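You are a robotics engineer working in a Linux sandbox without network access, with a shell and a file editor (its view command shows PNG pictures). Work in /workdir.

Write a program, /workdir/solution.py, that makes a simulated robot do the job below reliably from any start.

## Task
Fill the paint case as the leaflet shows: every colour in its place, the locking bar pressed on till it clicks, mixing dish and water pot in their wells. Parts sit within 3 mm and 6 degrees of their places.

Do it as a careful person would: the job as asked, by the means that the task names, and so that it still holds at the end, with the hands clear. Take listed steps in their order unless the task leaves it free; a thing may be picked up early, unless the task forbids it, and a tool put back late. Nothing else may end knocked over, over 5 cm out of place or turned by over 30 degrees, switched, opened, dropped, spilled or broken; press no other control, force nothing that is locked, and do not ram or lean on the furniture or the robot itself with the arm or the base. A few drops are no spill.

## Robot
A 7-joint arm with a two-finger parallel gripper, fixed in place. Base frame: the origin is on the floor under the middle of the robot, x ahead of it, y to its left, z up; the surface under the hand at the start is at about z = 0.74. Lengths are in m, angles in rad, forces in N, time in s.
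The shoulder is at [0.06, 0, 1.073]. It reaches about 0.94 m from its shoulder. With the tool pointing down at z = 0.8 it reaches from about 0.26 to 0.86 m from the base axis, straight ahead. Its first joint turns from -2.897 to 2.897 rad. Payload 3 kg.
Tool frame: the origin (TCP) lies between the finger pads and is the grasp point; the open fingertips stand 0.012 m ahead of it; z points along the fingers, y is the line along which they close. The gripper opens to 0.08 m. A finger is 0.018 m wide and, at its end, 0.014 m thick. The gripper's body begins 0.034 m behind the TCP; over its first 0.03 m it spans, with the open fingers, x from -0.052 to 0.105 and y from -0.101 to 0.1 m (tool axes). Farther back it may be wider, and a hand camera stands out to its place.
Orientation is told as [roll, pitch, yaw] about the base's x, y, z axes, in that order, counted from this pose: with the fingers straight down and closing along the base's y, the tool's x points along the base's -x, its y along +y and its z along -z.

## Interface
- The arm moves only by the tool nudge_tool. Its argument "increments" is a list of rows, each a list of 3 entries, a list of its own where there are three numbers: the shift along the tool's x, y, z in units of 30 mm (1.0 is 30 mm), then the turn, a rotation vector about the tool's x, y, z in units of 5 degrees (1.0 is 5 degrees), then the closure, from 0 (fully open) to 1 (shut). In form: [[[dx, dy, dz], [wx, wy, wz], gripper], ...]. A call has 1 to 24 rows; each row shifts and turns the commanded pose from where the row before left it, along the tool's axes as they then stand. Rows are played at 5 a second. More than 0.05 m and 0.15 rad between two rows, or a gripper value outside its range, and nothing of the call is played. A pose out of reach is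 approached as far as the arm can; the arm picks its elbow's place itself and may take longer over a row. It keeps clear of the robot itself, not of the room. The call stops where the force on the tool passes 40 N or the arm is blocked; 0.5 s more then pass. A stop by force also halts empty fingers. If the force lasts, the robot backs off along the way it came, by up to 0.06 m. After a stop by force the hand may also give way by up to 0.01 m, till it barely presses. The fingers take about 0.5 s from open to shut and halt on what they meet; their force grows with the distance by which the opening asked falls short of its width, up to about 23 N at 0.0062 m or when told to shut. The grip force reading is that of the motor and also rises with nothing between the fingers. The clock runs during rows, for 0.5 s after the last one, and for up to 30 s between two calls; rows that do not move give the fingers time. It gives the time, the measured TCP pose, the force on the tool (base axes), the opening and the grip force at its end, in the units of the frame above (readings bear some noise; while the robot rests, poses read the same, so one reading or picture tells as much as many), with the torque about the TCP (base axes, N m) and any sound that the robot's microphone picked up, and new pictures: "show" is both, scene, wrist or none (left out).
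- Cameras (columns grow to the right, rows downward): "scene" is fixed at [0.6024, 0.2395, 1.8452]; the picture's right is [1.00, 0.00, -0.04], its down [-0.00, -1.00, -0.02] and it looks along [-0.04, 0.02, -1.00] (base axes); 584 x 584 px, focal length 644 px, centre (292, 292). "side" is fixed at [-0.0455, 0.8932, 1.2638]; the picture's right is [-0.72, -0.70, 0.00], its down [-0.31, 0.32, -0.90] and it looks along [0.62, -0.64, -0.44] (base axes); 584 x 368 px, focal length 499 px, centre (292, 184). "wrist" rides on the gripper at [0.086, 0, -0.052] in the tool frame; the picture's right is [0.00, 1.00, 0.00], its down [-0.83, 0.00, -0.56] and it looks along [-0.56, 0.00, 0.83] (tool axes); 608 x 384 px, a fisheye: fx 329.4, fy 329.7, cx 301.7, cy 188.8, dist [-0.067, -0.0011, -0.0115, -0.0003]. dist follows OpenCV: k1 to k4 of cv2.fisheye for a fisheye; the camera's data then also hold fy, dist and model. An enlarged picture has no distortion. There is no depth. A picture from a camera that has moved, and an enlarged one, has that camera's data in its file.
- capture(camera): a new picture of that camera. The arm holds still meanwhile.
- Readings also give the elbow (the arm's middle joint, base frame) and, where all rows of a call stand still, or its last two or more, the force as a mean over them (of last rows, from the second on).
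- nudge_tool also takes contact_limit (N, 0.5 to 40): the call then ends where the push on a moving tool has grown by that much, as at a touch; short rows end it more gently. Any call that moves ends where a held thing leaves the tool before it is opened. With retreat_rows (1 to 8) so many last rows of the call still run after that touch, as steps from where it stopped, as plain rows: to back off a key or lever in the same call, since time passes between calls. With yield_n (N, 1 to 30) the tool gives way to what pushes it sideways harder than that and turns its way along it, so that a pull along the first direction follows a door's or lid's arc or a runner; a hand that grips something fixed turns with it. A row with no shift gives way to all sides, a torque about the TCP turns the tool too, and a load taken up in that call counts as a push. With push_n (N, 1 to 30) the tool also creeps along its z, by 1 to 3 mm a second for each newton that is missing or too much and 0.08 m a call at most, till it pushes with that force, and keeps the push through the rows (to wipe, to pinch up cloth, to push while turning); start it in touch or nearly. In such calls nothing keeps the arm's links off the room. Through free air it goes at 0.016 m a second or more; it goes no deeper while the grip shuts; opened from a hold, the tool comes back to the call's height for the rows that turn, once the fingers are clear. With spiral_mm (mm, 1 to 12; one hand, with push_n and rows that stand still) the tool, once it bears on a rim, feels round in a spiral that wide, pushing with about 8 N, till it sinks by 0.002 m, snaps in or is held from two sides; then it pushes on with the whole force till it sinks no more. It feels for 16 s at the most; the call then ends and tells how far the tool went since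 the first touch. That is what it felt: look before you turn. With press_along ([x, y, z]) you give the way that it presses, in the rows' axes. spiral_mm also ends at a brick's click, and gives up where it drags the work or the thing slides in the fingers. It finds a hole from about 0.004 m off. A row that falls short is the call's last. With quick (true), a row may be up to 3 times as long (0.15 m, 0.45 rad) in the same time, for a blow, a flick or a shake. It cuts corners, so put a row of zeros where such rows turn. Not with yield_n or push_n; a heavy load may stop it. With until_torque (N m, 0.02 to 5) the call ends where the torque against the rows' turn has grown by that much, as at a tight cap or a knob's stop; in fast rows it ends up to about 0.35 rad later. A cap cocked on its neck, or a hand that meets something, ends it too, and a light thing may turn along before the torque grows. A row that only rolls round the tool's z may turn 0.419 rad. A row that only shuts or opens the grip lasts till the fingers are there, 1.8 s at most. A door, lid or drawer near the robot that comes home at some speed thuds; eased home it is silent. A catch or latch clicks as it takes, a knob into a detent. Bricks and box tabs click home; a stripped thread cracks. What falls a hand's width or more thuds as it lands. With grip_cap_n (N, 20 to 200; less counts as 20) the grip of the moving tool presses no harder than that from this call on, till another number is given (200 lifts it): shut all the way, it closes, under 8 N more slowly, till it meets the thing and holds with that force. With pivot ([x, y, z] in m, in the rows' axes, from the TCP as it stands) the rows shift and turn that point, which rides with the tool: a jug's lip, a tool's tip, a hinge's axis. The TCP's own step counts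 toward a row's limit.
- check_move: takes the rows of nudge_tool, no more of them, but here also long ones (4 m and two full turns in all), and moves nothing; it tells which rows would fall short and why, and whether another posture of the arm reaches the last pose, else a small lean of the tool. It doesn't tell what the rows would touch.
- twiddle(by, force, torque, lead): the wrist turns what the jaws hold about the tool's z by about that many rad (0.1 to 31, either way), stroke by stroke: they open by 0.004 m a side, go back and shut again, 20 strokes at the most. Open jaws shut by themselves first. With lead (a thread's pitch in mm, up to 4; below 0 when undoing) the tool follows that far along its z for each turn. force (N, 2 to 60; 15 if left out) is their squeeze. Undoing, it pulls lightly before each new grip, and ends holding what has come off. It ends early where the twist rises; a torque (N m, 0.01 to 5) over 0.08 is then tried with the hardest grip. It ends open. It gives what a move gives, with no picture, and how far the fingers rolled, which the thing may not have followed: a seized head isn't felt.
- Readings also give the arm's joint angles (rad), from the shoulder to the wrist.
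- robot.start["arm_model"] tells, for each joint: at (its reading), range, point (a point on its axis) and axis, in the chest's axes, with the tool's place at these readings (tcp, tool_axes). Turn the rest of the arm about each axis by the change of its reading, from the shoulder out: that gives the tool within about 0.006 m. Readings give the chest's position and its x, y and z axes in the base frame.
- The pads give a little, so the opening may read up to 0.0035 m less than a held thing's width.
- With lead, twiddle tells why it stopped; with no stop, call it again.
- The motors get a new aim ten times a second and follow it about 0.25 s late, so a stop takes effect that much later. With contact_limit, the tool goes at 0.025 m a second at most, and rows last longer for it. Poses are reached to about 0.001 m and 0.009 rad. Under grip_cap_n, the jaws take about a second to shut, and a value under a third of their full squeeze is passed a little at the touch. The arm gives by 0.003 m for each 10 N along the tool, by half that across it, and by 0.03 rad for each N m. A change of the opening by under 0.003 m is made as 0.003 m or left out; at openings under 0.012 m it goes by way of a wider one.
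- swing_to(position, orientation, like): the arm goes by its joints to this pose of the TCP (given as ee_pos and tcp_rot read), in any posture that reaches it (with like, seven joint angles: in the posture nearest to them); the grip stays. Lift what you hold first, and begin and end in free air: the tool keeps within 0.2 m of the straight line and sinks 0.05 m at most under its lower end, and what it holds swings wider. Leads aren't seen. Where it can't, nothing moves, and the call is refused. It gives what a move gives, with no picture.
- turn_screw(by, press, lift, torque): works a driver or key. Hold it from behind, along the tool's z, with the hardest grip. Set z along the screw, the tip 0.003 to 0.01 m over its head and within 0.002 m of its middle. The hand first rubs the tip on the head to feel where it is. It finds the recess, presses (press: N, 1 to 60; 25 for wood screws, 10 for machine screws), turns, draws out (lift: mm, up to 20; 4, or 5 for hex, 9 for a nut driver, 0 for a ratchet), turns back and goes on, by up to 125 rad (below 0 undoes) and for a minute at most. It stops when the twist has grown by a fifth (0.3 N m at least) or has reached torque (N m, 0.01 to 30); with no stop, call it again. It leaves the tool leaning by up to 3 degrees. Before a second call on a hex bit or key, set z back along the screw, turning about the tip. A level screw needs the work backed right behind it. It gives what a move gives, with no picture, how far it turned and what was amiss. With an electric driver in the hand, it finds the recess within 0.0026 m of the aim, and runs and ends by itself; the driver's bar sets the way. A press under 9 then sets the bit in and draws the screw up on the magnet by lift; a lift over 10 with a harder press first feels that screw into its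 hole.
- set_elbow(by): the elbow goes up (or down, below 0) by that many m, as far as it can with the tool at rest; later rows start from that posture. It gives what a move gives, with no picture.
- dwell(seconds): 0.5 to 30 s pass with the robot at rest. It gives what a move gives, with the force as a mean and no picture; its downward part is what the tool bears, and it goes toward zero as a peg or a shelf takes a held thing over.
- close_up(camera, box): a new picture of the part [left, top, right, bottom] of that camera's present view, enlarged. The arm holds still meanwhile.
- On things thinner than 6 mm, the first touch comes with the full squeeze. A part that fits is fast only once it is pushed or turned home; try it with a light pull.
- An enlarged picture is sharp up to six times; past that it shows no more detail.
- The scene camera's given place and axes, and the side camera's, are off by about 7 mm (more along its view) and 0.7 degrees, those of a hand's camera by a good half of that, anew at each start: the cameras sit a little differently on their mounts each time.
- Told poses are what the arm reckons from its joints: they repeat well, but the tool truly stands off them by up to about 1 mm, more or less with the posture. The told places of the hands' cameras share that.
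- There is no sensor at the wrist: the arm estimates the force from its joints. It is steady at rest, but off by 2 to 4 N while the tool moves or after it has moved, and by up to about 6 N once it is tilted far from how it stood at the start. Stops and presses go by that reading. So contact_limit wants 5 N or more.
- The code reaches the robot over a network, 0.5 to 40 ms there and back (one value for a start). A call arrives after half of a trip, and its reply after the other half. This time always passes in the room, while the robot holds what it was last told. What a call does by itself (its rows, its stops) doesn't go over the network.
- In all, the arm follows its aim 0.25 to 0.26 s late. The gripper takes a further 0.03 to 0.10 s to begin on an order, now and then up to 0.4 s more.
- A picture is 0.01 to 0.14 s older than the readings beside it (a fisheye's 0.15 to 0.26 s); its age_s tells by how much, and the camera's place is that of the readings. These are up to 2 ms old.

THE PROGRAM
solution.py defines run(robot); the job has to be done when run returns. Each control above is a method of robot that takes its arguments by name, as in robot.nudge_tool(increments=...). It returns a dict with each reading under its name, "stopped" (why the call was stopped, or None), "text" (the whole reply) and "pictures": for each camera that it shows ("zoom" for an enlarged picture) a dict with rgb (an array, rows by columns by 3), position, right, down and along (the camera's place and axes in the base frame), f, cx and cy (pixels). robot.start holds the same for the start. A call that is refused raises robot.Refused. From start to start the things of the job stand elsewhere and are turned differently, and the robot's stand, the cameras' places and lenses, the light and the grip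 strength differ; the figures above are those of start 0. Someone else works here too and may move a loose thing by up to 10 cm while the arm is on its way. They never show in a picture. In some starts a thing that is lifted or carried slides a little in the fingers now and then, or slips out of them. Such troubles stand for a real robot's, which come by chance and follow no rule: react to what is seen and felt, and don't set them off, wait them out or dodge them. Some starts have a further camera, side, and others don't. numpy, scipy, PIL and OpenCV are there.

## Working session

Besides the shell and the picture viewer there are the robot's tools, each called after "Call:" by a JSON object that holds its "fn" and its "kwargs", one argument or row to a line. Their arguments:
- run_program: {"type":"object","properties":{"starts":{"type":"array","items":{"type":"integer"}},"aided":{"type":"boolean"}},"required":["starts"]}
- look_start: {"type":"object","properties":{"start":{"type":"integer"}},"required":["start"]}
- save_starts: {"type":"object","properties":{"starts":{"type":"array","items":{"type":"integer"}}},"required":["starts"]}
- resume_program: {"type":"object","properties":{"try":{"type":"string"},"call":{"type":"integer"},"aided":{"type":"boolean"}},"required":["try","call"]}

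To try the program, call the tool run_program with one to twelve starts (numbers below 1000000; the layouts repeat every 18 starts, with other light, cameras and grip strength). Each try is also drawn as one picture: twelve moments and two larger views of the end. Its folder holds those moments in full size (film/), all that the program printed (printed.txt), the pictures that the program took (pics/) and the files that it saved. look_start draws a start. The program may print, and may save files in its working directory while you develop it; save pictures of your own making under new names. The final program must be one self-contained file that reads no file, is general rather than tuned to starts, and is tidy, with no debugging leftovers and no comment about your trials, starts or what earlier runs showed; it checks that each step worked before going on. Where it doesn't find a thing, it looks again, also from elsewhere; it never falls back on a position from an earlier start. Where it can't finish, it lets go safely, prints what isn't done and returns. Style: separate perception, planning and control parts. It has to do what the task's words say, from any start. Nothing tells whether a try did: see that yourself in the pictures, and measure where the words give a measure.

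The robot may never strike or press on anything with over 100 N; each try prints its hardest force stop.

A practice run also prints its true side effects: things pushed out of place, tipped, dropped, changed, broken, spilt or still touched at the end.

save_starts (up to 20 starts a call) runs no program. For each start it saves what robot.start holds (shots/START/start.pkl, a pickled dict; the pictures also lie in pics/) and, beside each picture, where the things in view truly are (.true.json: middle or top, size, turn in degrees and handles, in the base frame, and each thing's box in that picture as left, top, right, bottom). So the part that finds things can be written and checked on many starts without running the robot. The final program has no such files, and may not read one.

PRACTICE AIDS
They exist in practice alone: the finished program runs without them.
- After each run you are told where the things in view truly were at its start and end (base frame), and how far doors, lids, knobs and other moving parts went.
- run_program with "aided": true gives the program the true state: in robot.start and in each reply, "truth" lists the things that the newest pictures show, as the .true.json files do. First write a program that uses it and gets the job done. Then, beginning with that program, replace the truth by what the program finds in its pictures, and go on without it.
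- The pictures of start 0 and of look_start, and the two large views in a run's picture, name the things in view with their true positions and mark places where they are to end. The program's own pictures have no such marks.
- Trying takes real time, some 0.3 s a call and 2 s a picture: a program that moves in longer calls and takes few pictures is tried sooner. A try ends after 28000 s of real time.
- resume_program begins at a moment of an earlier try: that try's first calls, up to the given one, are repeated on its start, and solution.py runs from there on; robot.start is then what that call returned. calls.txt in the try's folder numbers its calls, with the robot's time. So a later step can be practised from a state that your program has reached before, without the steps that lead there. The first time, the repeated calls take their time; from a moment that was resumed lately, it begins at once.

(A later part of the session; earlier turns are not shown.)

View /workdir/v/a.png

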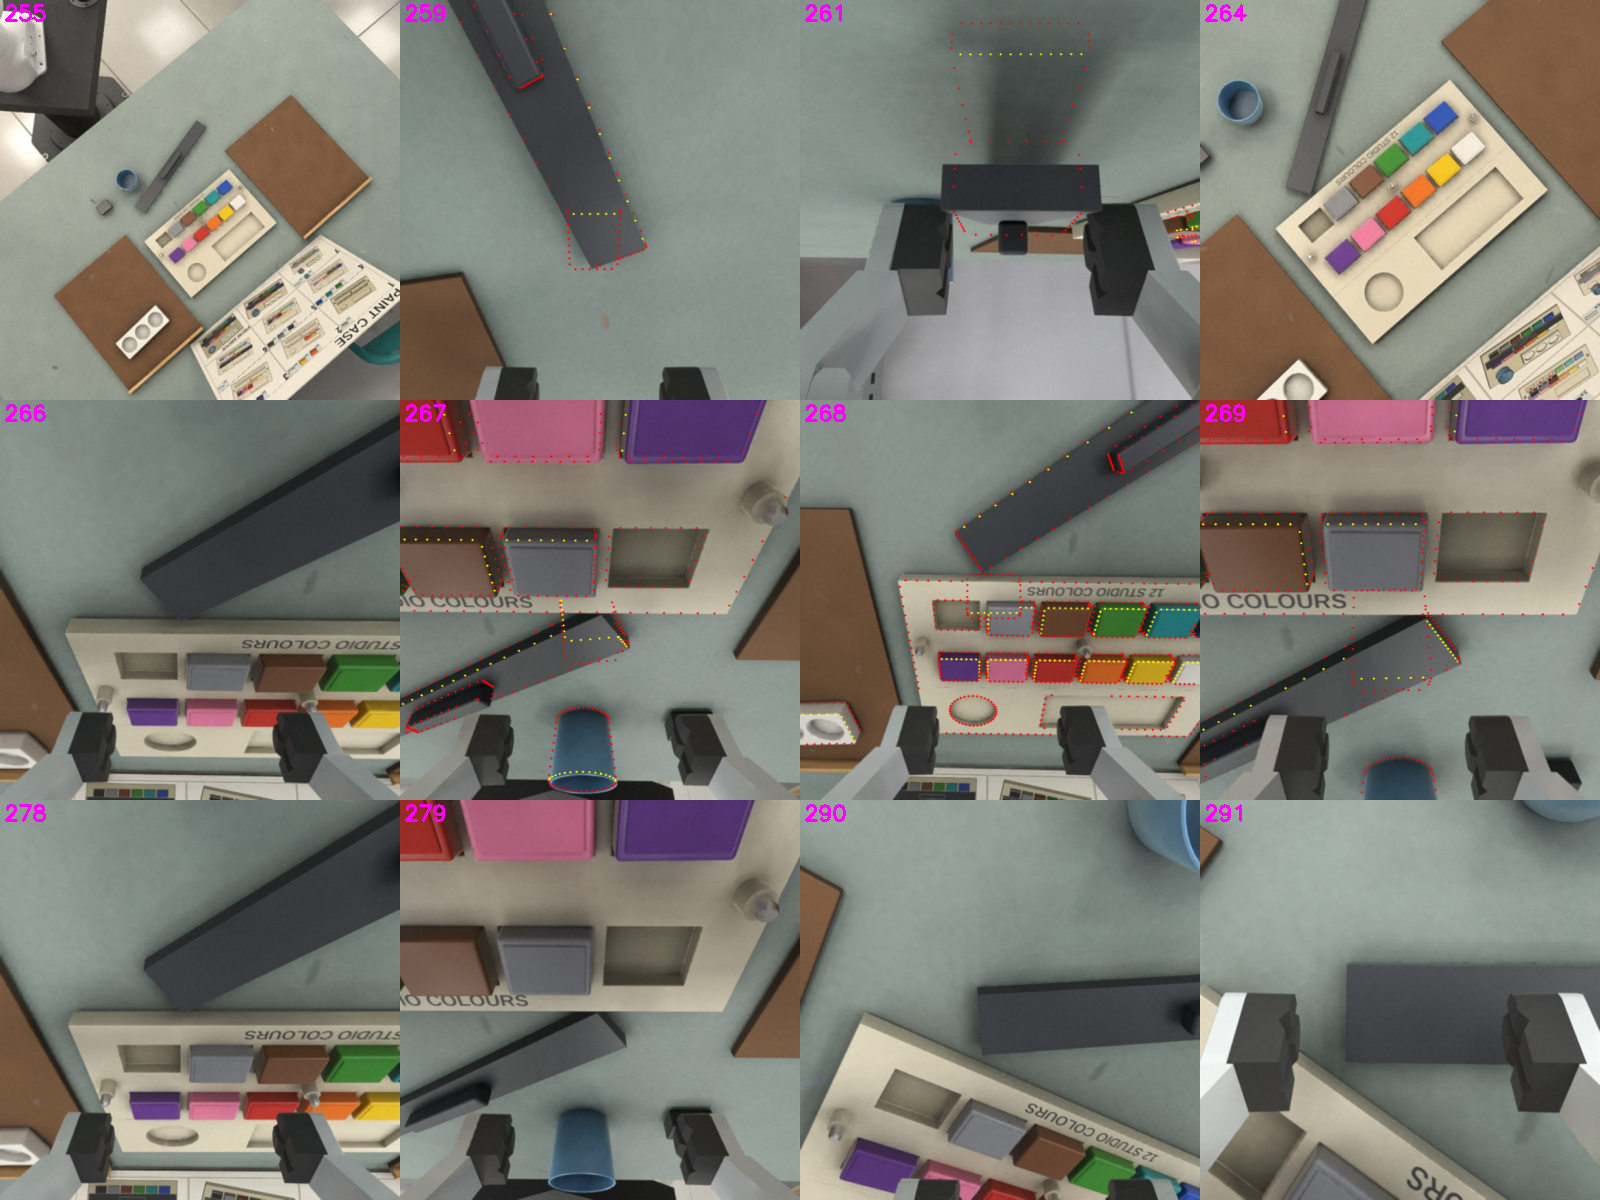

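```bash
cd /workdir && wc -l src/* && cat src/1_geometry* src/2_set*
```

```text
  169 src/1_geometry.py
  209 src/2_set.py
  387 src/3_perception.py
  212 src/4_world.py
  311 src/5_planning.py
  186 src/6_control.py
  417 src/7_job.py
  124 src/8_dev.py
 2015 total
"""Fill the paint case as its leaflet shows.

The program repeats one cycle until every part is seated: survey the table, take the next part of
the leaflet, measure it in the hand, seat it and check it.

Parts of this file: geometry, the set, perception, planning, control, the job.
Lengths are in m, angles in rad, forces in N. Poses are 4 x 4 matrices, in the base frame unless
they are named otherwise.
"""
import itertools
from collections import Counter, defaultdict
from contextlib import suppress
from dataclasses import dataclass

import cv2
import numpy as np
from scipy.spatial import ConvexHull, cKDTree
from scipy.spatial.transform import Rotation
from scipy.stats import theilslopes

MM = 1e-3
DEG = np.pi / 180
AXES = np.eye(3)
ORIGIN, UP = np.zeros(3), AXES[2]
inv = np.linalg.inv


# ======================================================================================
# Geometry
# ======================================================================================

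def pose(position=(0, 0, 0), yaw=0.0, pitch=0.0, roll=0.0):
    frame = np.eye(4)
    frame[:3, :3] = Rotation.from_euler('xyz', [roll, pitch, yaw]).as_matrix()
    frame[:3, 3] = position
    return frame


def twist(steps):
    """Poses from rows of a shift and a rotation vector."""
    steps = np.asarray(steps, float)
    frames = np.broadcast_to(np.eye(4), steps.shape[:-1] + (4, 4)).copy()
    frames[..., :3, :3] = Rotation.from_rotvec(steps[..., 3:]).as_matrix()
    frames[..., :3, 3] = steps[..., :3]
    return frames


def step_between(start, end):
    """The shift and rotation vector, in the axes of start, that lead to end."""
    change = inv(start) @ end
    return np.r_[change[:3, 3], Rotation.from_matrix(change[:3, :3]).as_rotvec()]


def gap(first, second):
    """The distance and the angle between two poses."""
    return np.linalg.norm(step_between(first, second).reshape(2, 3), axis=1)


def rotate(frames, vectors):
    return vectors @ frames[..., :3, :3].swapaxes(-1, -2)


def apply(frames, points):
    return rotate(frames, points) + frames[..., None, :3, 3]


def raised(frame, height):
    return pose(UP * height) @ frame


def heading(frame):
    return np.arctan2(frame[1, 0], frame[0, 0])


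def tilt(frame):
    return np.arccos(np.clip(frame[2, 2], -1, 1))


def wrap(angle):
    return (angle + np.pi) % (2 * np.pi) - np.pi


def dot(first, second):
    return np.einsum('...i,...i->...', first, second)


def unit(vectors):
    return vectors / np.sqrt(dot(vectors, vectors) + 1e-18)[..., None]


def grid(xs, ys, zs):
    return np.array(list(itertools.product(xs, ys, zs)), float)


def beyond_rectangle(points, centre, size):
    return (np.abs(points - centre)[..., :2] - size[:2] / 2).max(-1)


def doubt_of(shift, height=0.0, turn=0.0, lean=0.0):
    """How far a pose may be off, in mm and degrees, as standard deviations along its own axes."""
    return np.r_[np.array([shift, shift, height]) * MM, np.array([lean, lean, turn]) * DEG] + 1e-6


def level_doubt(frame, shift, turn):
    """The same for a thing that rests on one of its faces, and can only slide and turn there."""
    return (doubt_of(shift, 0, turn).reshape(2, 3) @ np.abs(frame[:3, :3])).ravel()


class Solid:
    """A union of boxes, for telling what hides or touches what."""

    def __init__(self, frames=(), halves=()):
        self.frames = np.reshape(frames, (-1, 4, 4))
        self.halves = np.reshape(halves, (-1, 3))

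    @staticmethod
    def box(centre, size, yaw=0.0):
        return Solid(pose(centre, yaw), np.divide(size, 2))

    @staticmethod
    def drum(centre, diameter, height):
        size = diameter, diameter * np.tan(np.pi / 8), height
        return sum((Solid.box(centre, size, k * np.pi / 4) for k in range(4)), Solid())

    def __add__(self, other):
        return Solid(np.r_[self.frames, other.frames], np.r_[self.halves, other.halves])

    def at(self, frame):
        return Solid(frame @ self.frames, self.halves)

    def grown(self, margin):
        return Solid(self.frames, self.halves + margin)

    def near(self, point, radius):
        keep = self._distances(np.reshape(point, (1, 3)))[:, 0] < radius
        return Solid(self.frames[keep], self.halves[keep])

    def _local(self, points):
        return (points - self.frames[:, None, :3, 3]) @ self.frames[:, :3, :3]

    def _distances(self, points):
        beyond = np.abs(self._local(points)) - self.halves[:, None]
        outside = np.maximum(beyond, 0)
        return np.sqrt(dot(outside, outside)) + np.minimum(beyond.max(-1), 0)

    def distance(self, points):
        """The distance of each point from the solid, negative inside."""
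        return self._distances(points).min(0, initial=1.0)

    def top_under(self, position):
        """The height of the highest box under a position, for boxes that stand upright."""
        under = (np.abs(self._local(position[None]))[:, 0] < self.halves)[:, :2].all(1)
        return (self.frames[:, 2, 3] + self.halves[:, 2])[under].max(initial=0)

    def hides(self, eye, points):
        """Whether the solid stands between the eye and each point."""
        start = self._local(eye[None])
        way = self._local(points) - start + 1e-12
        low, high = (-self.halves[:, None] - start) / way, (self.halves[:, None] - start) / way
        enter, leave = np.minimum(low, high).max(-1), np.maximum(low, high).min(-1)
        return (np.maximum(enter, 0) < np.minimum(leave, 1)).any(0)

    def skin(self, spacing):
        """Points spread over the surfaces of the boxes."""
        clouds = []
        for frame, half in zip(self.frames, self.halves):
            cube = grid(*(np.linspace(-1, 1, int(2 * h / spacing) + 2) for h in half))
            clouds.append(apply(frame, cube[np.abs(cube).max(1) == 1] * half))
        return np.vstack(clouds)


# ======================================================================================
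# The set: shapes, colours and the leaflet's order
# ======================================================================================

def edge(point, tangent, face, other_face, radius=0.0, crease=1.0):
    """A spot on an edge between two faces; crease is its weight while both faces are in view."""
    return np.r_[point, tangent, face, other_face, radius, crease]


def spread(length, spacing):
    count = max(2, round(length / spacing))
    return ((np.arange(count) + 0.5) / count - 0.5) * (length - 2 * MM)


def rectangle_edges(centre, size, spacing, outward=1, face=UP, radius=0.0, crease=1.0):
    """The rim of a level face: outward is 1 round a block and -1 round a well."""
    spacing = np.broadcast_to(spacing, 2)
    return [edge(centre - face * radius + AXES[k] * along
                 + AXES[1 - k] * side * (size[1 - k] / 2 - radius),
                 AXES[k], face, AXES[1 - k] * side * outward, radius, crease)
            for k in range(2) for side in (-1, 1) for along in spread(size[k], spacing[k])]


def box_edges(centre, size, spacing, radius=0.0, crease=0.15):
    """A block whose edges are rounded to this radius."""
    half = size / 2
    uprights = [edge(centre + (half - radius) * [a, b, 0] + UP * z, UP, AXES[0] * a, AXES[1] * b,
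                     radius, 0)
                for a in (-1, 1) for b in (-1, 1) for z in np.array([-0.3, 0.2, 0.6]) * half[2]]
    top = rectangle_edges(centre + UP * half, size, spacing, 1, UP, radius, crease)
    base = rectangle_edges(centre - UP * half, size, spacing, 1, -UP, radius, 0)
    return top + uprights + base


def spoke(angle):
    return np.array([np.cos(angle), np.sin(angle), 0])


def circle_edges(centre, diameter, outward, face=UP, crease=1.0):
    return [edge(centre + spoke(a) * diameter / 2, np.cross(UP, spoke(a)), face,
                 spoke(a) * outward, 0, crease) for a in np.arange(0, 360, 10) * DEG]


def cone_edges(top, foot, height):
    slope = (top - foot) / 2 / height
    return [edge(spoke(a) * ((top + foot) / 4 + slope * z) + UP * z, unit(UP + spoke(a) * slope),
                 spoke(a - 5 * DEG) - UP * slope, spoke(a + 5 * DEG) - UP * slope, 0, 0)
            for a in np.arange(0, 360, 10) * DEG for z in spread(height, 6 * MM)]


# A fit's support is the share of the shape's edge spots that lie on edges of the picture.
LIKELY = 0.55   # the least support at which a fitted pose is believed
SURE = 0.72     # the same for the case, whose wells repeat


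@dataclass(eq=False)
class Shape:
    size: np.ndarray
    solid: Solid
    edges: np.ndarray
    turns: int                  # how many turns about its z leave it looking the same
    bright_top: bool = False    # at every edge the top face is the brighter side
    tumbles: tuple = ()         # pitch and roll, in degrees, of the ways in which it may land
    likely: float = LIKELY      # less for a shape with faint edges

    @property
    def corners(self):
        return grid(*[(-0.5, 0.5)] * 3) * self.size

    @property
    def doubt(self):
        """How far a first guess at its pose may be off; small things may lie aslant."""
        return doubt_of(3, 3, 5, 10) if self.size.max() < 40 * MM else doubt_of(4, 2, 2, 1.5)


def settled(shape, frame):
    """The frame, turned about its middle, once the shape has tipped onto a face."""
    up = frame[2, :3]
    axis = np.argmax(np.abs(up) / shape.size)
    turn, _ = Rotation.align_vectors([UP], [frame[:3, axis] * np.sign(up[axis])])
    rest = frame.copy()
    rest[:3, :3] = turn.as_matrix() @ frame[:3, :3]
    return rest


def tumbled(frame):
    return tilt(frame) > 25 * DEG


def mm(*values):
    return np.array(values) * MM


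def pan_shape():
    """The paint stands a little proud of the pan's body."""
    size, body = mm(34, 26, 16), (mm(0, 0, -0.5), mm(34, 26, 15))
    return Shape(size, Solid.box(ORIGIN, size), np.array(box_edges(*body, *mm(4, 1.25))), 2,
                 tumbles=((0, 0), (0, 90), (90, 0), (30, 0), (-30, 0), (0, 40), (0, -40)))


def dish_shape():
    """The dish stands on a foot that is hidden under its body."""
    size, body = mm(130.8, 50.3, 17), (mm(0, 0, 1.5), mm(130.8, 50.3, 14.3))
    return Shape(size, Solid.box(ORIGIN, size), np.array(box_edges(*body, *mm(8, 1.65))), 2)


def bar_shape():
    """Only its short ends tell where it lies lengthwise, so their spots stand close together."""
    strip, handle = (mm(0, 0, -6.8), mm(274, 32.1, 8.4)), (mm(0, 0, 3.5), mm(80, 12.3, 15))
    edges = box_edges(*strip, mm(12, 2.5)) + box_edges(*handle, mm(8, 1), 2 * MM, crease=1)
    return Shape(mm(274, 32, 22), Solid.box(*strip) + Solid.box(*handle), np.array(edges), 2,
                 likely=0.45)


def pot_shape():
    edges = (circle_edges(mm(0, 0, 24.3), 50.5 * MM, 1, crease=0.3)
             + circle_edges(mm(0, 0, -25), 44.8 * MM, 1, -UP) + cone_edges(*mm(51.2, 44.8, 50)))
    solid = Solid.drum(mm(0, 0, 12.5), *mm(50, 25)) + Solid.drum(mm(0, 0, -12.5), *mm(46, 25))
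    return Shape(mm(50, 50, 50), solid, np.array(edges), 24, tumbles=((25, 0), (-25, 0), (86, 0), (-86, 0)))


def tray_shape():
    board, rail = mm(230, 300, 6), Solid.box(mm(0, 150, 8), mm(234, 10, 22))
    edges = rectangle_edges(mm(0, 0, 3), board, 10 * MM)
    return Shape(board, Solid.box(ORIGIN, board) + rail, np.array(edges), 2)


# The case's frame lies in the middle of its top, x along the rows of wells, y toward the dish.
CASE_SIZE = mm(280, 180, 13)
WELL_DEPTH = 7 * MM
PAN_WELLS = [mm(x, y, 0) for y in (-11, -61) for x in range(-100, 101, 40)]
DISH_WELL, POT_WELL, STUD_ROW = mm(-45, 53, 0), mm(90, 53, 0), mm(0, -36, 0)
WELLS = np.array(PAN_WELLS + [DISH_WELL, POT_WELL])


def case_shape():
    edges = rectangle_edges(ORIGIN, CASE_SIZE, 8 * MM)
    edges += rectangle_edges(DISH_WELL, mm(131.5, 51.4), 8 * MM, -1)
    edges += circle_edges(POT_WELL, 46.4 * MM, -1)
    for well in PAN_WELLS:
        edges += rectangle_edges(well, mm(35.1, 27.1), 6 * MM, -1)
    solid = Solid.box(-UP * CASE_SIZE / 2, CASE_SIZE)
    for x in (-130, 0, 130):
        solid += Solid.box(STUD_ROW + mm(x, 0, 8), mm(10, 10, 16))
    return Shape(CASE_SIZE, solid, np.array(edges), 1, bright_top=True)


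PAN, DISH, BAR, POT = pan_shape(), dish_shape(), bar_shape(), pot_shape()
TRAY, CASE = tray_shape(), case_shape()

# Colours under a light in which the table shows as TABLE_COLOUR. The pans are in the leaflet's
# order: the row next to the dish from left to right, then the outer row.
PAN_COLOURS = {
    'white': (243, 246, 245), 'yellow': (255, 219, 59), 'orange': (250, 133, 56),
    'red': (217, 69, 62), 'pink': (246, 146, 187), 'purple': (118, 75, 165),
    'blue': (59, 98, 203), 'teal': (53, 162, 171), 'green': (78, 159, 68),
    'brown': (126, 86, 62), 'grey': (153, 158, 166), 'black': (63, 64, 66)}
TABLE_COLOUR, TRAY_COLOUR, PAPER_COLOUR = (150, 165, 162), (120, 91, 69), (240, 243, 243)


@dataclass(eq=False)
class Thing:
    name: str
    shape: Shape
    colours: list = None
    seat: np.ndarray = None     # where it belongs, in the case's frame
    pose: np.ndarray = None     # None while it is not known

    @property
    def position(self):
        return self.pose[:3, 3]

    @property
    def solid(self):
        return Solid() if self.pose is None else self.shape.solid.at(self.pose)

    def covers(self, points):
        """Whether each point lies over or under the thing."""
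        if self.pose is None:
            return np.zeros(points.shape[:-1], bool)
        return beyond_rectangle(apply(inv(self.pose), points), 0, self.shape.size) < 0


def leaflet_parts():
    """All parts, in the order in which they are put in."""
    def in_well(shape, well):
        return pose(well + UP * (shape.size[2] / 2 - WELL_DEPTH))

    pans = [Thing(name + ' pan', PAN, [colour], in_well(PAN, well))
            for (name, colour), well in zip(PAN_COLOURS.items(), PAN_WELLS)]
    return pans + [
        Thing('locking bar', BAR, [(73, 77, 83)], pose(STUD_ROW + mm(0, 0, 20))),
        Thing('mixing dish', DISH, [(243, 246, 245), (186, 188, 185)], in_well(DISH, DISH_WELL)),
        Thing('water pot', POT, [(46, 70, 94), (95, 135, 175)], in_well(POT, POT_WELL))]


FINGERTIP = 13 * MM
HAND_BODY = Solid.box(mm(26.5, 0, -79), mm(157, 202, 90))
PALM = Solid.box(mm(0, 0, -68), mm(58, 200, 60))    # the part of it that the wrist camera can see


def fingers(opening):
    """Both fingers in the tool's frame; they slant outward behind the pads."""
    pieces = [(18, 0, 14, -2, 13), (18, 0, 20, -12, -2), (20, 4, 28, -22, -12), (24, 8, 36, -34, -22)]
    return sum((Solid.box(mm(0, side * (inner + outer) / 2, (back + front) / 2)
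                          + AXES[1] * side * opening / 2, mm(width, outer - inner, front - back))
                for width, inner, outer, back, front in pieces for side in (-1, 1)), Solid())
```

```bash
cd /workdir && cat src/3_perception*
```

```text
# ======================================================================================
# Perception
# ======================================================================================

TONE_AXES = np.array([[0.2, 0.2, 0.2], [0.71, 0, -0.71], [-0.41, 0.82, -0.41]], np.float32)
DARK = 12       # added to all colour values, so that grain in dark parts counts for less
FAINTEST_RIM = 0.016


def tones(rgb):
    """Lightness and two hue values on a log scale, where a change of light only adds a constant."""
    return np.log(np.asarray(rgb, np.float32) + DARK) @ TONE_AXES.T


def sample(image, pixels):
    flat = pixels.reshape(-1, 2).astype(np.float32)
    table = np.pad(flat, ((0, -len(flat) % 512 or 512), (0, 0))).reshape(-1, 512, 2)
    values = cv2.remap(image, table, None, cv2.INTER_LINEAR, borderMode=cv2.BORDER_REPLICATE)
    return values.reshape(-1, 3)[:len(flat)].reshape(pixels.shape[:-1] + (3,))


def told_frame(picture):
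    axes = np.array([picture['right'], picture['down'], picture['along']]).T
    frame = pose(picture['position'])
    frame[:3, :3] = Rotation.from_matrix(axes).as_matrix()
    return frame


class Camera:
    """What is known of how a camera truly sits, relative to its told place."""

    def __init__(self, name, shift, turn, faintest_edge):
        self.name, self.faintest_edge = name, faintest_edge
        self.doubt = np.repeat([shift, turn], 3)
        self.correction = np.eye(4)


class View:
    """A picture without distortion; hand is the part of the robot that may be in the way."""

    def __init__(self, camera, picture, hand=Solid()):
        self.camera, self.hand = camera, hand
        self.told = told_frame(picture)
        self.focal = picture['f']
        self.centre = np.array([picture['cx'], picture['cy']]) - 0.5
        self.rgb = cv2.GaussianBlur(picture['rgb'].astype(np.float32), (0, 0), 0.7)
        self.tones = tones(self.rgb)
        self.light = np.ones(3)

    @property
    def frame(self):
        return self.told @ self.camera.correction

    def project(self, points):
        frame = self.frame
        local = (points - frame[:3, 3]) @ frame[:3, :3]
        return self.focal * local[..., :2] / np.maximum(local[..., 2:], MM) + self.centre

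    def frames(self, pixels, margin=3):
        return ((pixels > margin) & (pixels < np.array(self.rgb.shape[1::-1]) - 1 - margin)).all(-1)

    def shows(self, points, blockers=Solid()):
        shown = self.frames(self.project(points))
        shown[shown] = ~(blockers + self.hand).hides(self.frame[:3, 3], points[shown])
        return shown

    def colours_at(self, points, blockers=Solid()):
        return sample(self.rgb, self.project(points[self.shows(points, blockers)]))

    def gauge_light(self, table_points):
        """Take the gain of each colour channel from spots of bare table."""
        colours = self.colours_at(table_points)
        if len(colours):
            self.light = np.median(colours, 0) / TABLE_COLOUR


# ---------------------------------------------------------------------- fitting edges

def outline(shape, frames, view):
    """The shape's edge spots at these poses: points, directions across the edge, weights."""
    points = apply(frames, shape.edges[:, 0:3])
    tangent, face, other = (rotate(frames, shape.edges[:, k:k + 3]) for k in (3, 6, 9))
    radius, crease = shape.edges[:, 12:13], shape.edges[:, 13]
    ray = points - view.frame[:3, 3]
    facing = (dot(face, ray) < 0).astype(int) + (dot(other, ray) < 0)
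    across = unit(np.cross(tangent, ray))
    across *= np.sign(dot(across, face + other))[..., None]
    points = points + radius * np.where((facing == 1)[..., None], across, unit(face + other))
    if shape.bright_top:
        across *= -np.sign(dot(across, other))[..., None]
    return points, tangent, across, np.choose(facing, [0, 1, crease])


def contrast(shape, difference):
    if shape.bright_top:
        return np.maximum(difference[..., 0], 0)
    return np.sqrt(dot(difference, difference))


def rough_scores(shape, frames, views, blur):
    """How well each pose puts its edges within blur of changes in colour."""
    total = weight = 1e-9
    for view in views:
        points, _, across, weights = outline(shape, frames, view)
        outer, inner = view.project(points + across * blur), view.project(points - across * blur)
        step = contrast(shape, sample(view.tones, outer) - sample(view.tones, inner))
        weights = weights * view.frames(outer)
        total = total + (weights * step / (step + 0.15)).sum(-1)
        weight = weight + weights.sum(-1)
    return total / weight


def search(shape, guess, views, doubt):
    """Narrow a cloud of poses round the guess down to the one that suits the pictures."""
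    random = np.random.default_rng(0)
    best, mean, deviation = np.zeros(6), np.zeros(6), np.array(doubt)
    for blur in mm(2.5, 1.8, 1.3, 1.0, 0.7):
        steps = np.vstack([best, mean + deviation * random.standard_normal((300, 6))])
        scores = rough_scores(shape, guess @ twist(steps), views, blur)
        scores -= 0.002 * ((steps / doubt) ** 2).sum(1)
        elite = steps[np.argsort(-scores)[:25]]
        best, mean, deviation = elite[0], elite.mean(0), 1.2 * elite.std(0)
    return guess @ twist(best)


@dataclass
class Matches:
    """Edge spots of a model and the picture's edges next to them."""
    points: np.ndarray
    across: np.ndarray
    offsets: np.ndarray     # from the spot to the picture's edge, along across
    pixel: np.ndarray       # the size of a pixel there
    trust: np.ndarray       # 0 to 1: how clear the picture's edge is
    weights: np.ndarray

    def slopes(self, frame):
        """How the spots move across their edges with a step in this frame."""
        turning = np.cross(self.points - frame[:3, 3], self.across)
        return np.c_[self.across @ frame[:3, :3], turning @ frame[:3, :3]]

    def tolerance(self):
        return np.maximum(1.2 * self.pixel, 0.4 * MM)

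    def support(self):
        """The share of the spots that lie on an edge of the picture."""
        on_edge = self.trust * np.exp(-0.5 * (self.offsets / self.tolerance()) ** 2)
        return (self.weights * on_edge).sum() / max(self.weights.sum(), 8)


def match(shape, frame, view, blockers, reach):
    """Look for the picture's edge within reach of each edge spot that is in sight."""
    points, tangent, across, weights = outline(shape, frame, view)
    keep = weights > 0
    keep[keep] = view.shows(points[keep], blockers + shape.solid.at(frame).grown(-2.2 * MM))
    points, tangent, across, weights = points[keep], tangent[keep], across[keep], weights[keep]

    pixels = view.project(points)
    along = unit(view.project(points + tangent * 1e-4) - pixels)
    normal = along[:, ::-1] * [-1, 1]
    scale = dot(view.project(points + across * 1e-4) - pixels, normal) / 1e-4
    normal, pixel = normal * np.sign(scale)[:, None], 1 / np.maximum(np.abs(scale), 1)

    stride = np.maximum(reach / pixel, 3) / 10
    ticks = np.arange(-12, 13)
    lines = pixels[:, None] + (stride[:, None] * ticks)[..., None] * normal[:, None]
    profile = np.mean([sample(view.rgb, lines + k * along[:, None]) for k in (-2, 0, 2)], 0)
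    profile = profile / (profile.mean(1, keepdims=True) + DARK) @ TONE_AXES.T
    step = contrast(shape, profile[:, 4:] + profile[:, 3:-1] - profile[:, 1:-3] - profile[:, :-4]) / 2
    crest = (step[:, 1:-1] >= step[:, :-2]) & (step[:, 1:-1] > step[:, 2:])
    peak = 1 + np.argmax(crest * step[:, 1:-1] * np.exp(-(ticks[3:-3] / 10) ** 2), axis=1)
    before, top, after = (step[np.arange(len(peak)), peak + k] for k in (-1, 0, 1))
    fraction = np.clip(0.5 * (after - before) / np.maximum(2 * top - before - after, 1e-9), -1, 1)
    trust = crest.any(1) * top ** 4 / (top ** 4 + view.camera.faintest_edge ** 4)
    return Matches(points, across, (peak - 10 + fraction) * stride * pixel, pixel, trust, weights)


def robust_step(slopes, matches, reach, doubt, drift):
    """The step that brings the spots onto their edges, held back by a prior of this doubt."""
    offsets = np.concatenate([m.offsets for m in matches])
    noise = np.concatenate([np.maximum(0.5 * m.tolerance(), reach / 5) for m in matches])
    weights = np.concatenate([m.weights * m.trust for m in matches]) / noise ** 2
    step = np.zeros(len(doubt))
    for softness in (4, 2, 1, 1):
        misfit = (offsets - slopes @ step) / (softness * noise)
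        weighted = slopes.T * (weights / (1 + misfit ** 2))
        step = np.linalg.solve(weighted @ slopes + np.diag(doubt ** -2),
                               weighted @ offsets - drift / doubt ** 2)
    return step


def support(shape, frame, views, blockers):
    matches = [match(shape, frame, view, blockers, MM) for view in views]
    return np.average([m.support() for m in matches], weights=[m.weights.sum() + 1e-9 for m in matches])


def convincing(backing, colour):
    """Whether a fit is believed. Faint edges will do where the colour is plainly the right one."""
    return backing > LIKELY and colour > 0.3 or backing > 0.3 and colour > 0.8


def by_support(fit):
    return fit[1]


def refine(shape, guess, views, blockers, doubt, reaches=mm(2, 1.5, 1, 1)):
    """Fit the pose to the pictures' edges. Gives the pose and its support."""
    frame = guess
    for reach in reaches:
        matches = [match(shape, frame, view, blockers, reach) for view in views]
        slopes = np.vstack([m.slopes(frame) for m in matches])
        frame = frame @ twist(robust_step(slopes, matches, reach, doubt, step_between(guess, frame)))
    return frame, support(shape, frame, views, blockers)


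def best_lengthwise(shape, frame, views, blockers):
    """A long part also fits fairly well when shifted along its length, so try such shifts."""
    doubt = doubt_of(1, 0.5, 0.5, 0.5)
    fits = {x: refine(shape, frame @ pose(mm(x, 0, 0)), views, blockers, doubt, mm(1.3, 1, 1))
            for x in range(-8, 9, 2)}
    return fits[max(fits, key=lambda x: fits[x][1] - 0.006 * abs(x))]


def fit_held(shape, tool, hold, view, square):
    """Fit a held part, which may have slid or swung between the pads. Gives pose and support.

    Edges behind the part can mislead, so a slide is believed only if it fits clearly better.
    """
    fits = []
    for slide, handicap in ((0.7, 0), (2.5, 0.15), (6, 0.2)):
        swing = 1 + 2 * slide * PAN.size[0] / shape.size.max()
        in_tool = np.array([mm(slide, 1, slide), np.array([1 if square else 8, swing, 1]) * DEG])
        doubt = np.sqrt(in_tool ** 2 @ hold[:3, :3] ** 2).ravel()
        guess = search(shape, tool @ hold, [view], doubt) if handicap else tool @ hold
        frame, backing = refine(shape, guess, [view], Solid(), doubt, mm(1.3, 1, 1, 1))
        fits.append((frame, backing - handicap))
    best = max(fits, key=by_support)
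    return best_lengthwise(shape, best[0], [view], Solid()) if shape is BAR else best


def rim_relief(frame, view):
    """How much the shading varies where the rim round a pan's paint would be. None if it can't tell."""
    facing = unit(view.frame[:3, 3] - frame[:3, 3]) @ frame[:3, 2]
    reliefs, colours = [], []
    for axis, side in itertools.product(range(2), (-1, 1)):
        half = PAN.size[[axis, 1 - axis]] / 2
        strip = grid(np.linspace(-1, 1, 30) * (half[0] - 5 * MM),
                     side * (half[1] - np.linspace(2, 4, 11) * MM), mm(7.5))
        pixels = view.project(apply(frame, strip[:, [axis, 1 - axis, 2]])).reshape(30, 11, 2)
        reliefs.append(np.ptp(sample(view.tones, pixels)[..., 0].mean(0)))
        colours.append(sample(view.rgb, pixels))
    burnt_out = np.median(colours) > 248
    return None if facing < 0.55 or burnt_out else np.sort(reliefs)[1:].mean()


def paint_side_up(frame, views):
    """A pan's pose with its z through the paint; the underside is plain and has no rim."""
    def evidence(side):
        reliefs = [rim_relief(side, view) for view in views]
        return max((relief - FAINTEST_RIM for relief in reliefs if relief is not None), default=0)

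    return max((frame, frame @ pose(roll=np.pi)), key=evidence)


def reconcile(camera, views, sightings):
    """Shift the camera on its mount so that the poses seen in the views agree. Gives that pose."""
    terms = [np.c_[AXES, -view.frame[:3, :3]] for view in views] + [np.c_[0 * AXES, 0.2 * AXES]]
    places = [frame[:3, 3] for frame in sightings] + [ORIGIN]
    position, shift = np.linalg.lstsq(np.vstack(terms), np.concatenate(places))[0].reshape(2, 3)
    camera.correction = camera.correction @ pose(shift)
    return pose(position, heading(sightings[0]))


def calibrate(camera, case, views, blockers, case_doubt):
    """Fit the camera's mount and the case's pose together. Gives the pose and the worst support."""
    frame = case
    doubt = np.r_[case_doubt, camera.doubt]
    for reach in mm(6, 4, 3, 2, 1.5, 1, 1):
        matches = [match(CASE, frame, view, blockers, reach) for view in views]
        slopes = np.vstack([np.c_[m.slopes(frame), -m.slopes(v.frame)] for m, v in zip(matches, views)])
        drift = np.r_[step_between(case, frame), step_between(np.eye(4), camera.correction)]
        step = robust_step(slopes, matches, reach, doubt, drift)
        frame, camera.correction = frame @ twist(step[:6]), camera.correction @ twist(step[6:])
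    return frame, min(refine(CASE, frame, [view], blockers, doubt_of(1, 1))[1] for view in views)


# ---------------------------------------------------------------------- finding things

class Chart:
    """A level patch of the scene as seen from straight above, pieced together from views."""

    def __init__(self, views, frame, half_size, cell, blockers=Solid()):
        self.frame, self.cell = frame, cell
        self.local = self.cells(half_size)
        self.points = apply(frame, self.local.reshape(-1, 3)).reshape(self.local.shape)
        self.rgb, self.light = np.zeros_like(self.points), np.ones_like(self.points)
        self.seen = np.zeros(self.local.shape[:2], bool)
        for view in sorted(views, key=lambda view: -view.focal):
            cells = ~self.seen
            cells[~self.seen] = view.shows(self.points[~self.seen], blockers)
            self.rgb[cells] = sample(view.rgb, view.project(self.points[cells]))
            self.light[cells] = view.light
            self.seen |= cells

    def likeness(self, colours, cells=True):
        cells = self.seen & cells
        image = np.zeros(cells.shape, np.float32)
        image[cells] = likeness(self.rgb[cells], colours, self.light[cells])
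        return image

    def cells(self, half_size):
        xs, ys = (np.arange(-n, n + 1) * self.cell for n in np.ceil(np.divide(half_size, self.cell)))
        return np.stack(np.meshgrid(xs, ys, [0.0]), -1)[:, :, 0]

    def stencils(self, shape, yaws):
        """For each yaw, the cells round the shape's middle, in the shape's own frame."""
        cells = self.cells([np.hypot(*shape.size[:2]) / 2 + 10 * MM] * 2)
        return [cells @ pose(yaw=yaw)[:3, :3] for yaw in yaws]

    def peaks(self, scores, yaws, apart, count):
        """The best places in score maps, one map for each yaw, as (score, pose)."""
        best, which = np.max(scores, 0), np.argmax(scores, 0)
        for _ in range(count):
            cell = np.unravel_index(best.argmax(), best.shape)
            yield float(best[cell]), self.frame @ pose(self.local[cell], yaws[which[cell]])
            best[np.linalg.norm(self.local - self.local[cell], axis=-1) < apart] = -1


def find_case(view, frame, half_size, contents=Solid()):
    """Look round the frame for a bright block with twelve darker wells. Gives pose and support.

    The contents, given in the case's frame, hide some of its edges.
    """
    chart = Chart([view], frame, half_size, 4 * MM)
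    lightness = tones(chart.rgb)[..., 0].copy()
    lightness[~chart.seen] = np.median(lightness[chart.seen])
    yaws, scores = np.arange(0, 360, 4) * DEG, []
    for cells in chart.stencils(CASE, yaws):
        beyond = beyond_rectangle(cells, 0, CASE_SIZE)
        wells = np.min([beyond_rectangle(cells, well, PAN.size) for well in PAN_WELLS], 0) < 0
        uncovered = (contents.distance(cells.reshape(-1, 3) + UP * 0.01) > 0).reshape(wells.shape)
        areas = (beyond < 0) & ~wells & uncovered, wells, (beyond > 0) & (beyond < 12 * MM)
        top, wells, ring = (cv2.filter2D(lightness, -1, area / area.sum()) for area in areas)
        scores.append(np.minimum(top - wells, top - ring))

    def best_fit(guesses):
        fits = [refine(CASE, guess, [view], contents.at(guess), doubt_of(10, 3, 5), mm(8, 6, 4, 3, 2))
                for guess in guesses]
        return max(fits, key=by_support)

    rough, _ = best_fit(guess for _, guess in chart.peaks(scores, yaws, 20 * MM, 6))
    # The wells repeat along the rows, so a fit that is shifted that way can look good too.
    return best_fit(rough @ pose(mm(x, 0, 0)) for x in range(-48, 49, 8))


def likeness(rgb, colours, light):
    """0 to 1: how much each pixel looks like one of the colours, and not like table or tray.

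    Gloss and overexposure wash a colour out, so its strength may vary more than its hue.
    """
    seen = tones(rgb)

    def fit(colour, exposure=1.0):
        hue = tones(colour)[1:]
        strength, (cos, sin) = np.linalg.norm(hue), unit(hue + 1e-6)
        axes = np.array([[1, 0, 0], [0, cos, sin], [0, -sin, cos]])
        spreads = [0.16, 0.03 + 0.3 * strength ** 2, 0.03 + 0.07 * strength]
        miss = (seen - tones(np.minimum(exposure * light * colour, 255))) @ axes.T / spreads
        return np.exp(-0.5 * dot(miss, miss))

    own = np.max([fit(colour, exposure) for colour in colours for exposure in (0.93, 1)], 0)
    rivals = [fit(colour) for colour in (TABLE_COLOUR, TRAY_COLOUR) if colour not in colours]
    return own ** 2 / (own ** 2 + np.max(rivals, 0) ** 2 + 0.02)


def blob_candidates(chart, shape, image, count):
    """Places where the image is high within the shape's footprint and low round it."""
    yaws = np.arange(0, 360 / shape.turns, 15 if shape.size.max() < 0.1 else 4) * DEG
    scores = []
    for cells in chart.stencils(shape, yaws):
        beyond = beyond_rectangle(cells, 0, shape.size)
        if shape is POT:
            beyond = np.linalg.norm(cells, axis=-1) - shape.size[0] / 2
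        inside, ring = beyond < 0, (beyond > 2 * MM) & (beyond < 10 * MM)
        scores.append(cv2.filter2D(image, -1, inside / inside.sum() - 0.7 * ring / ring.sum()))
    return list(chart.peaks(scores, yaws, shape.size[1], count))
```

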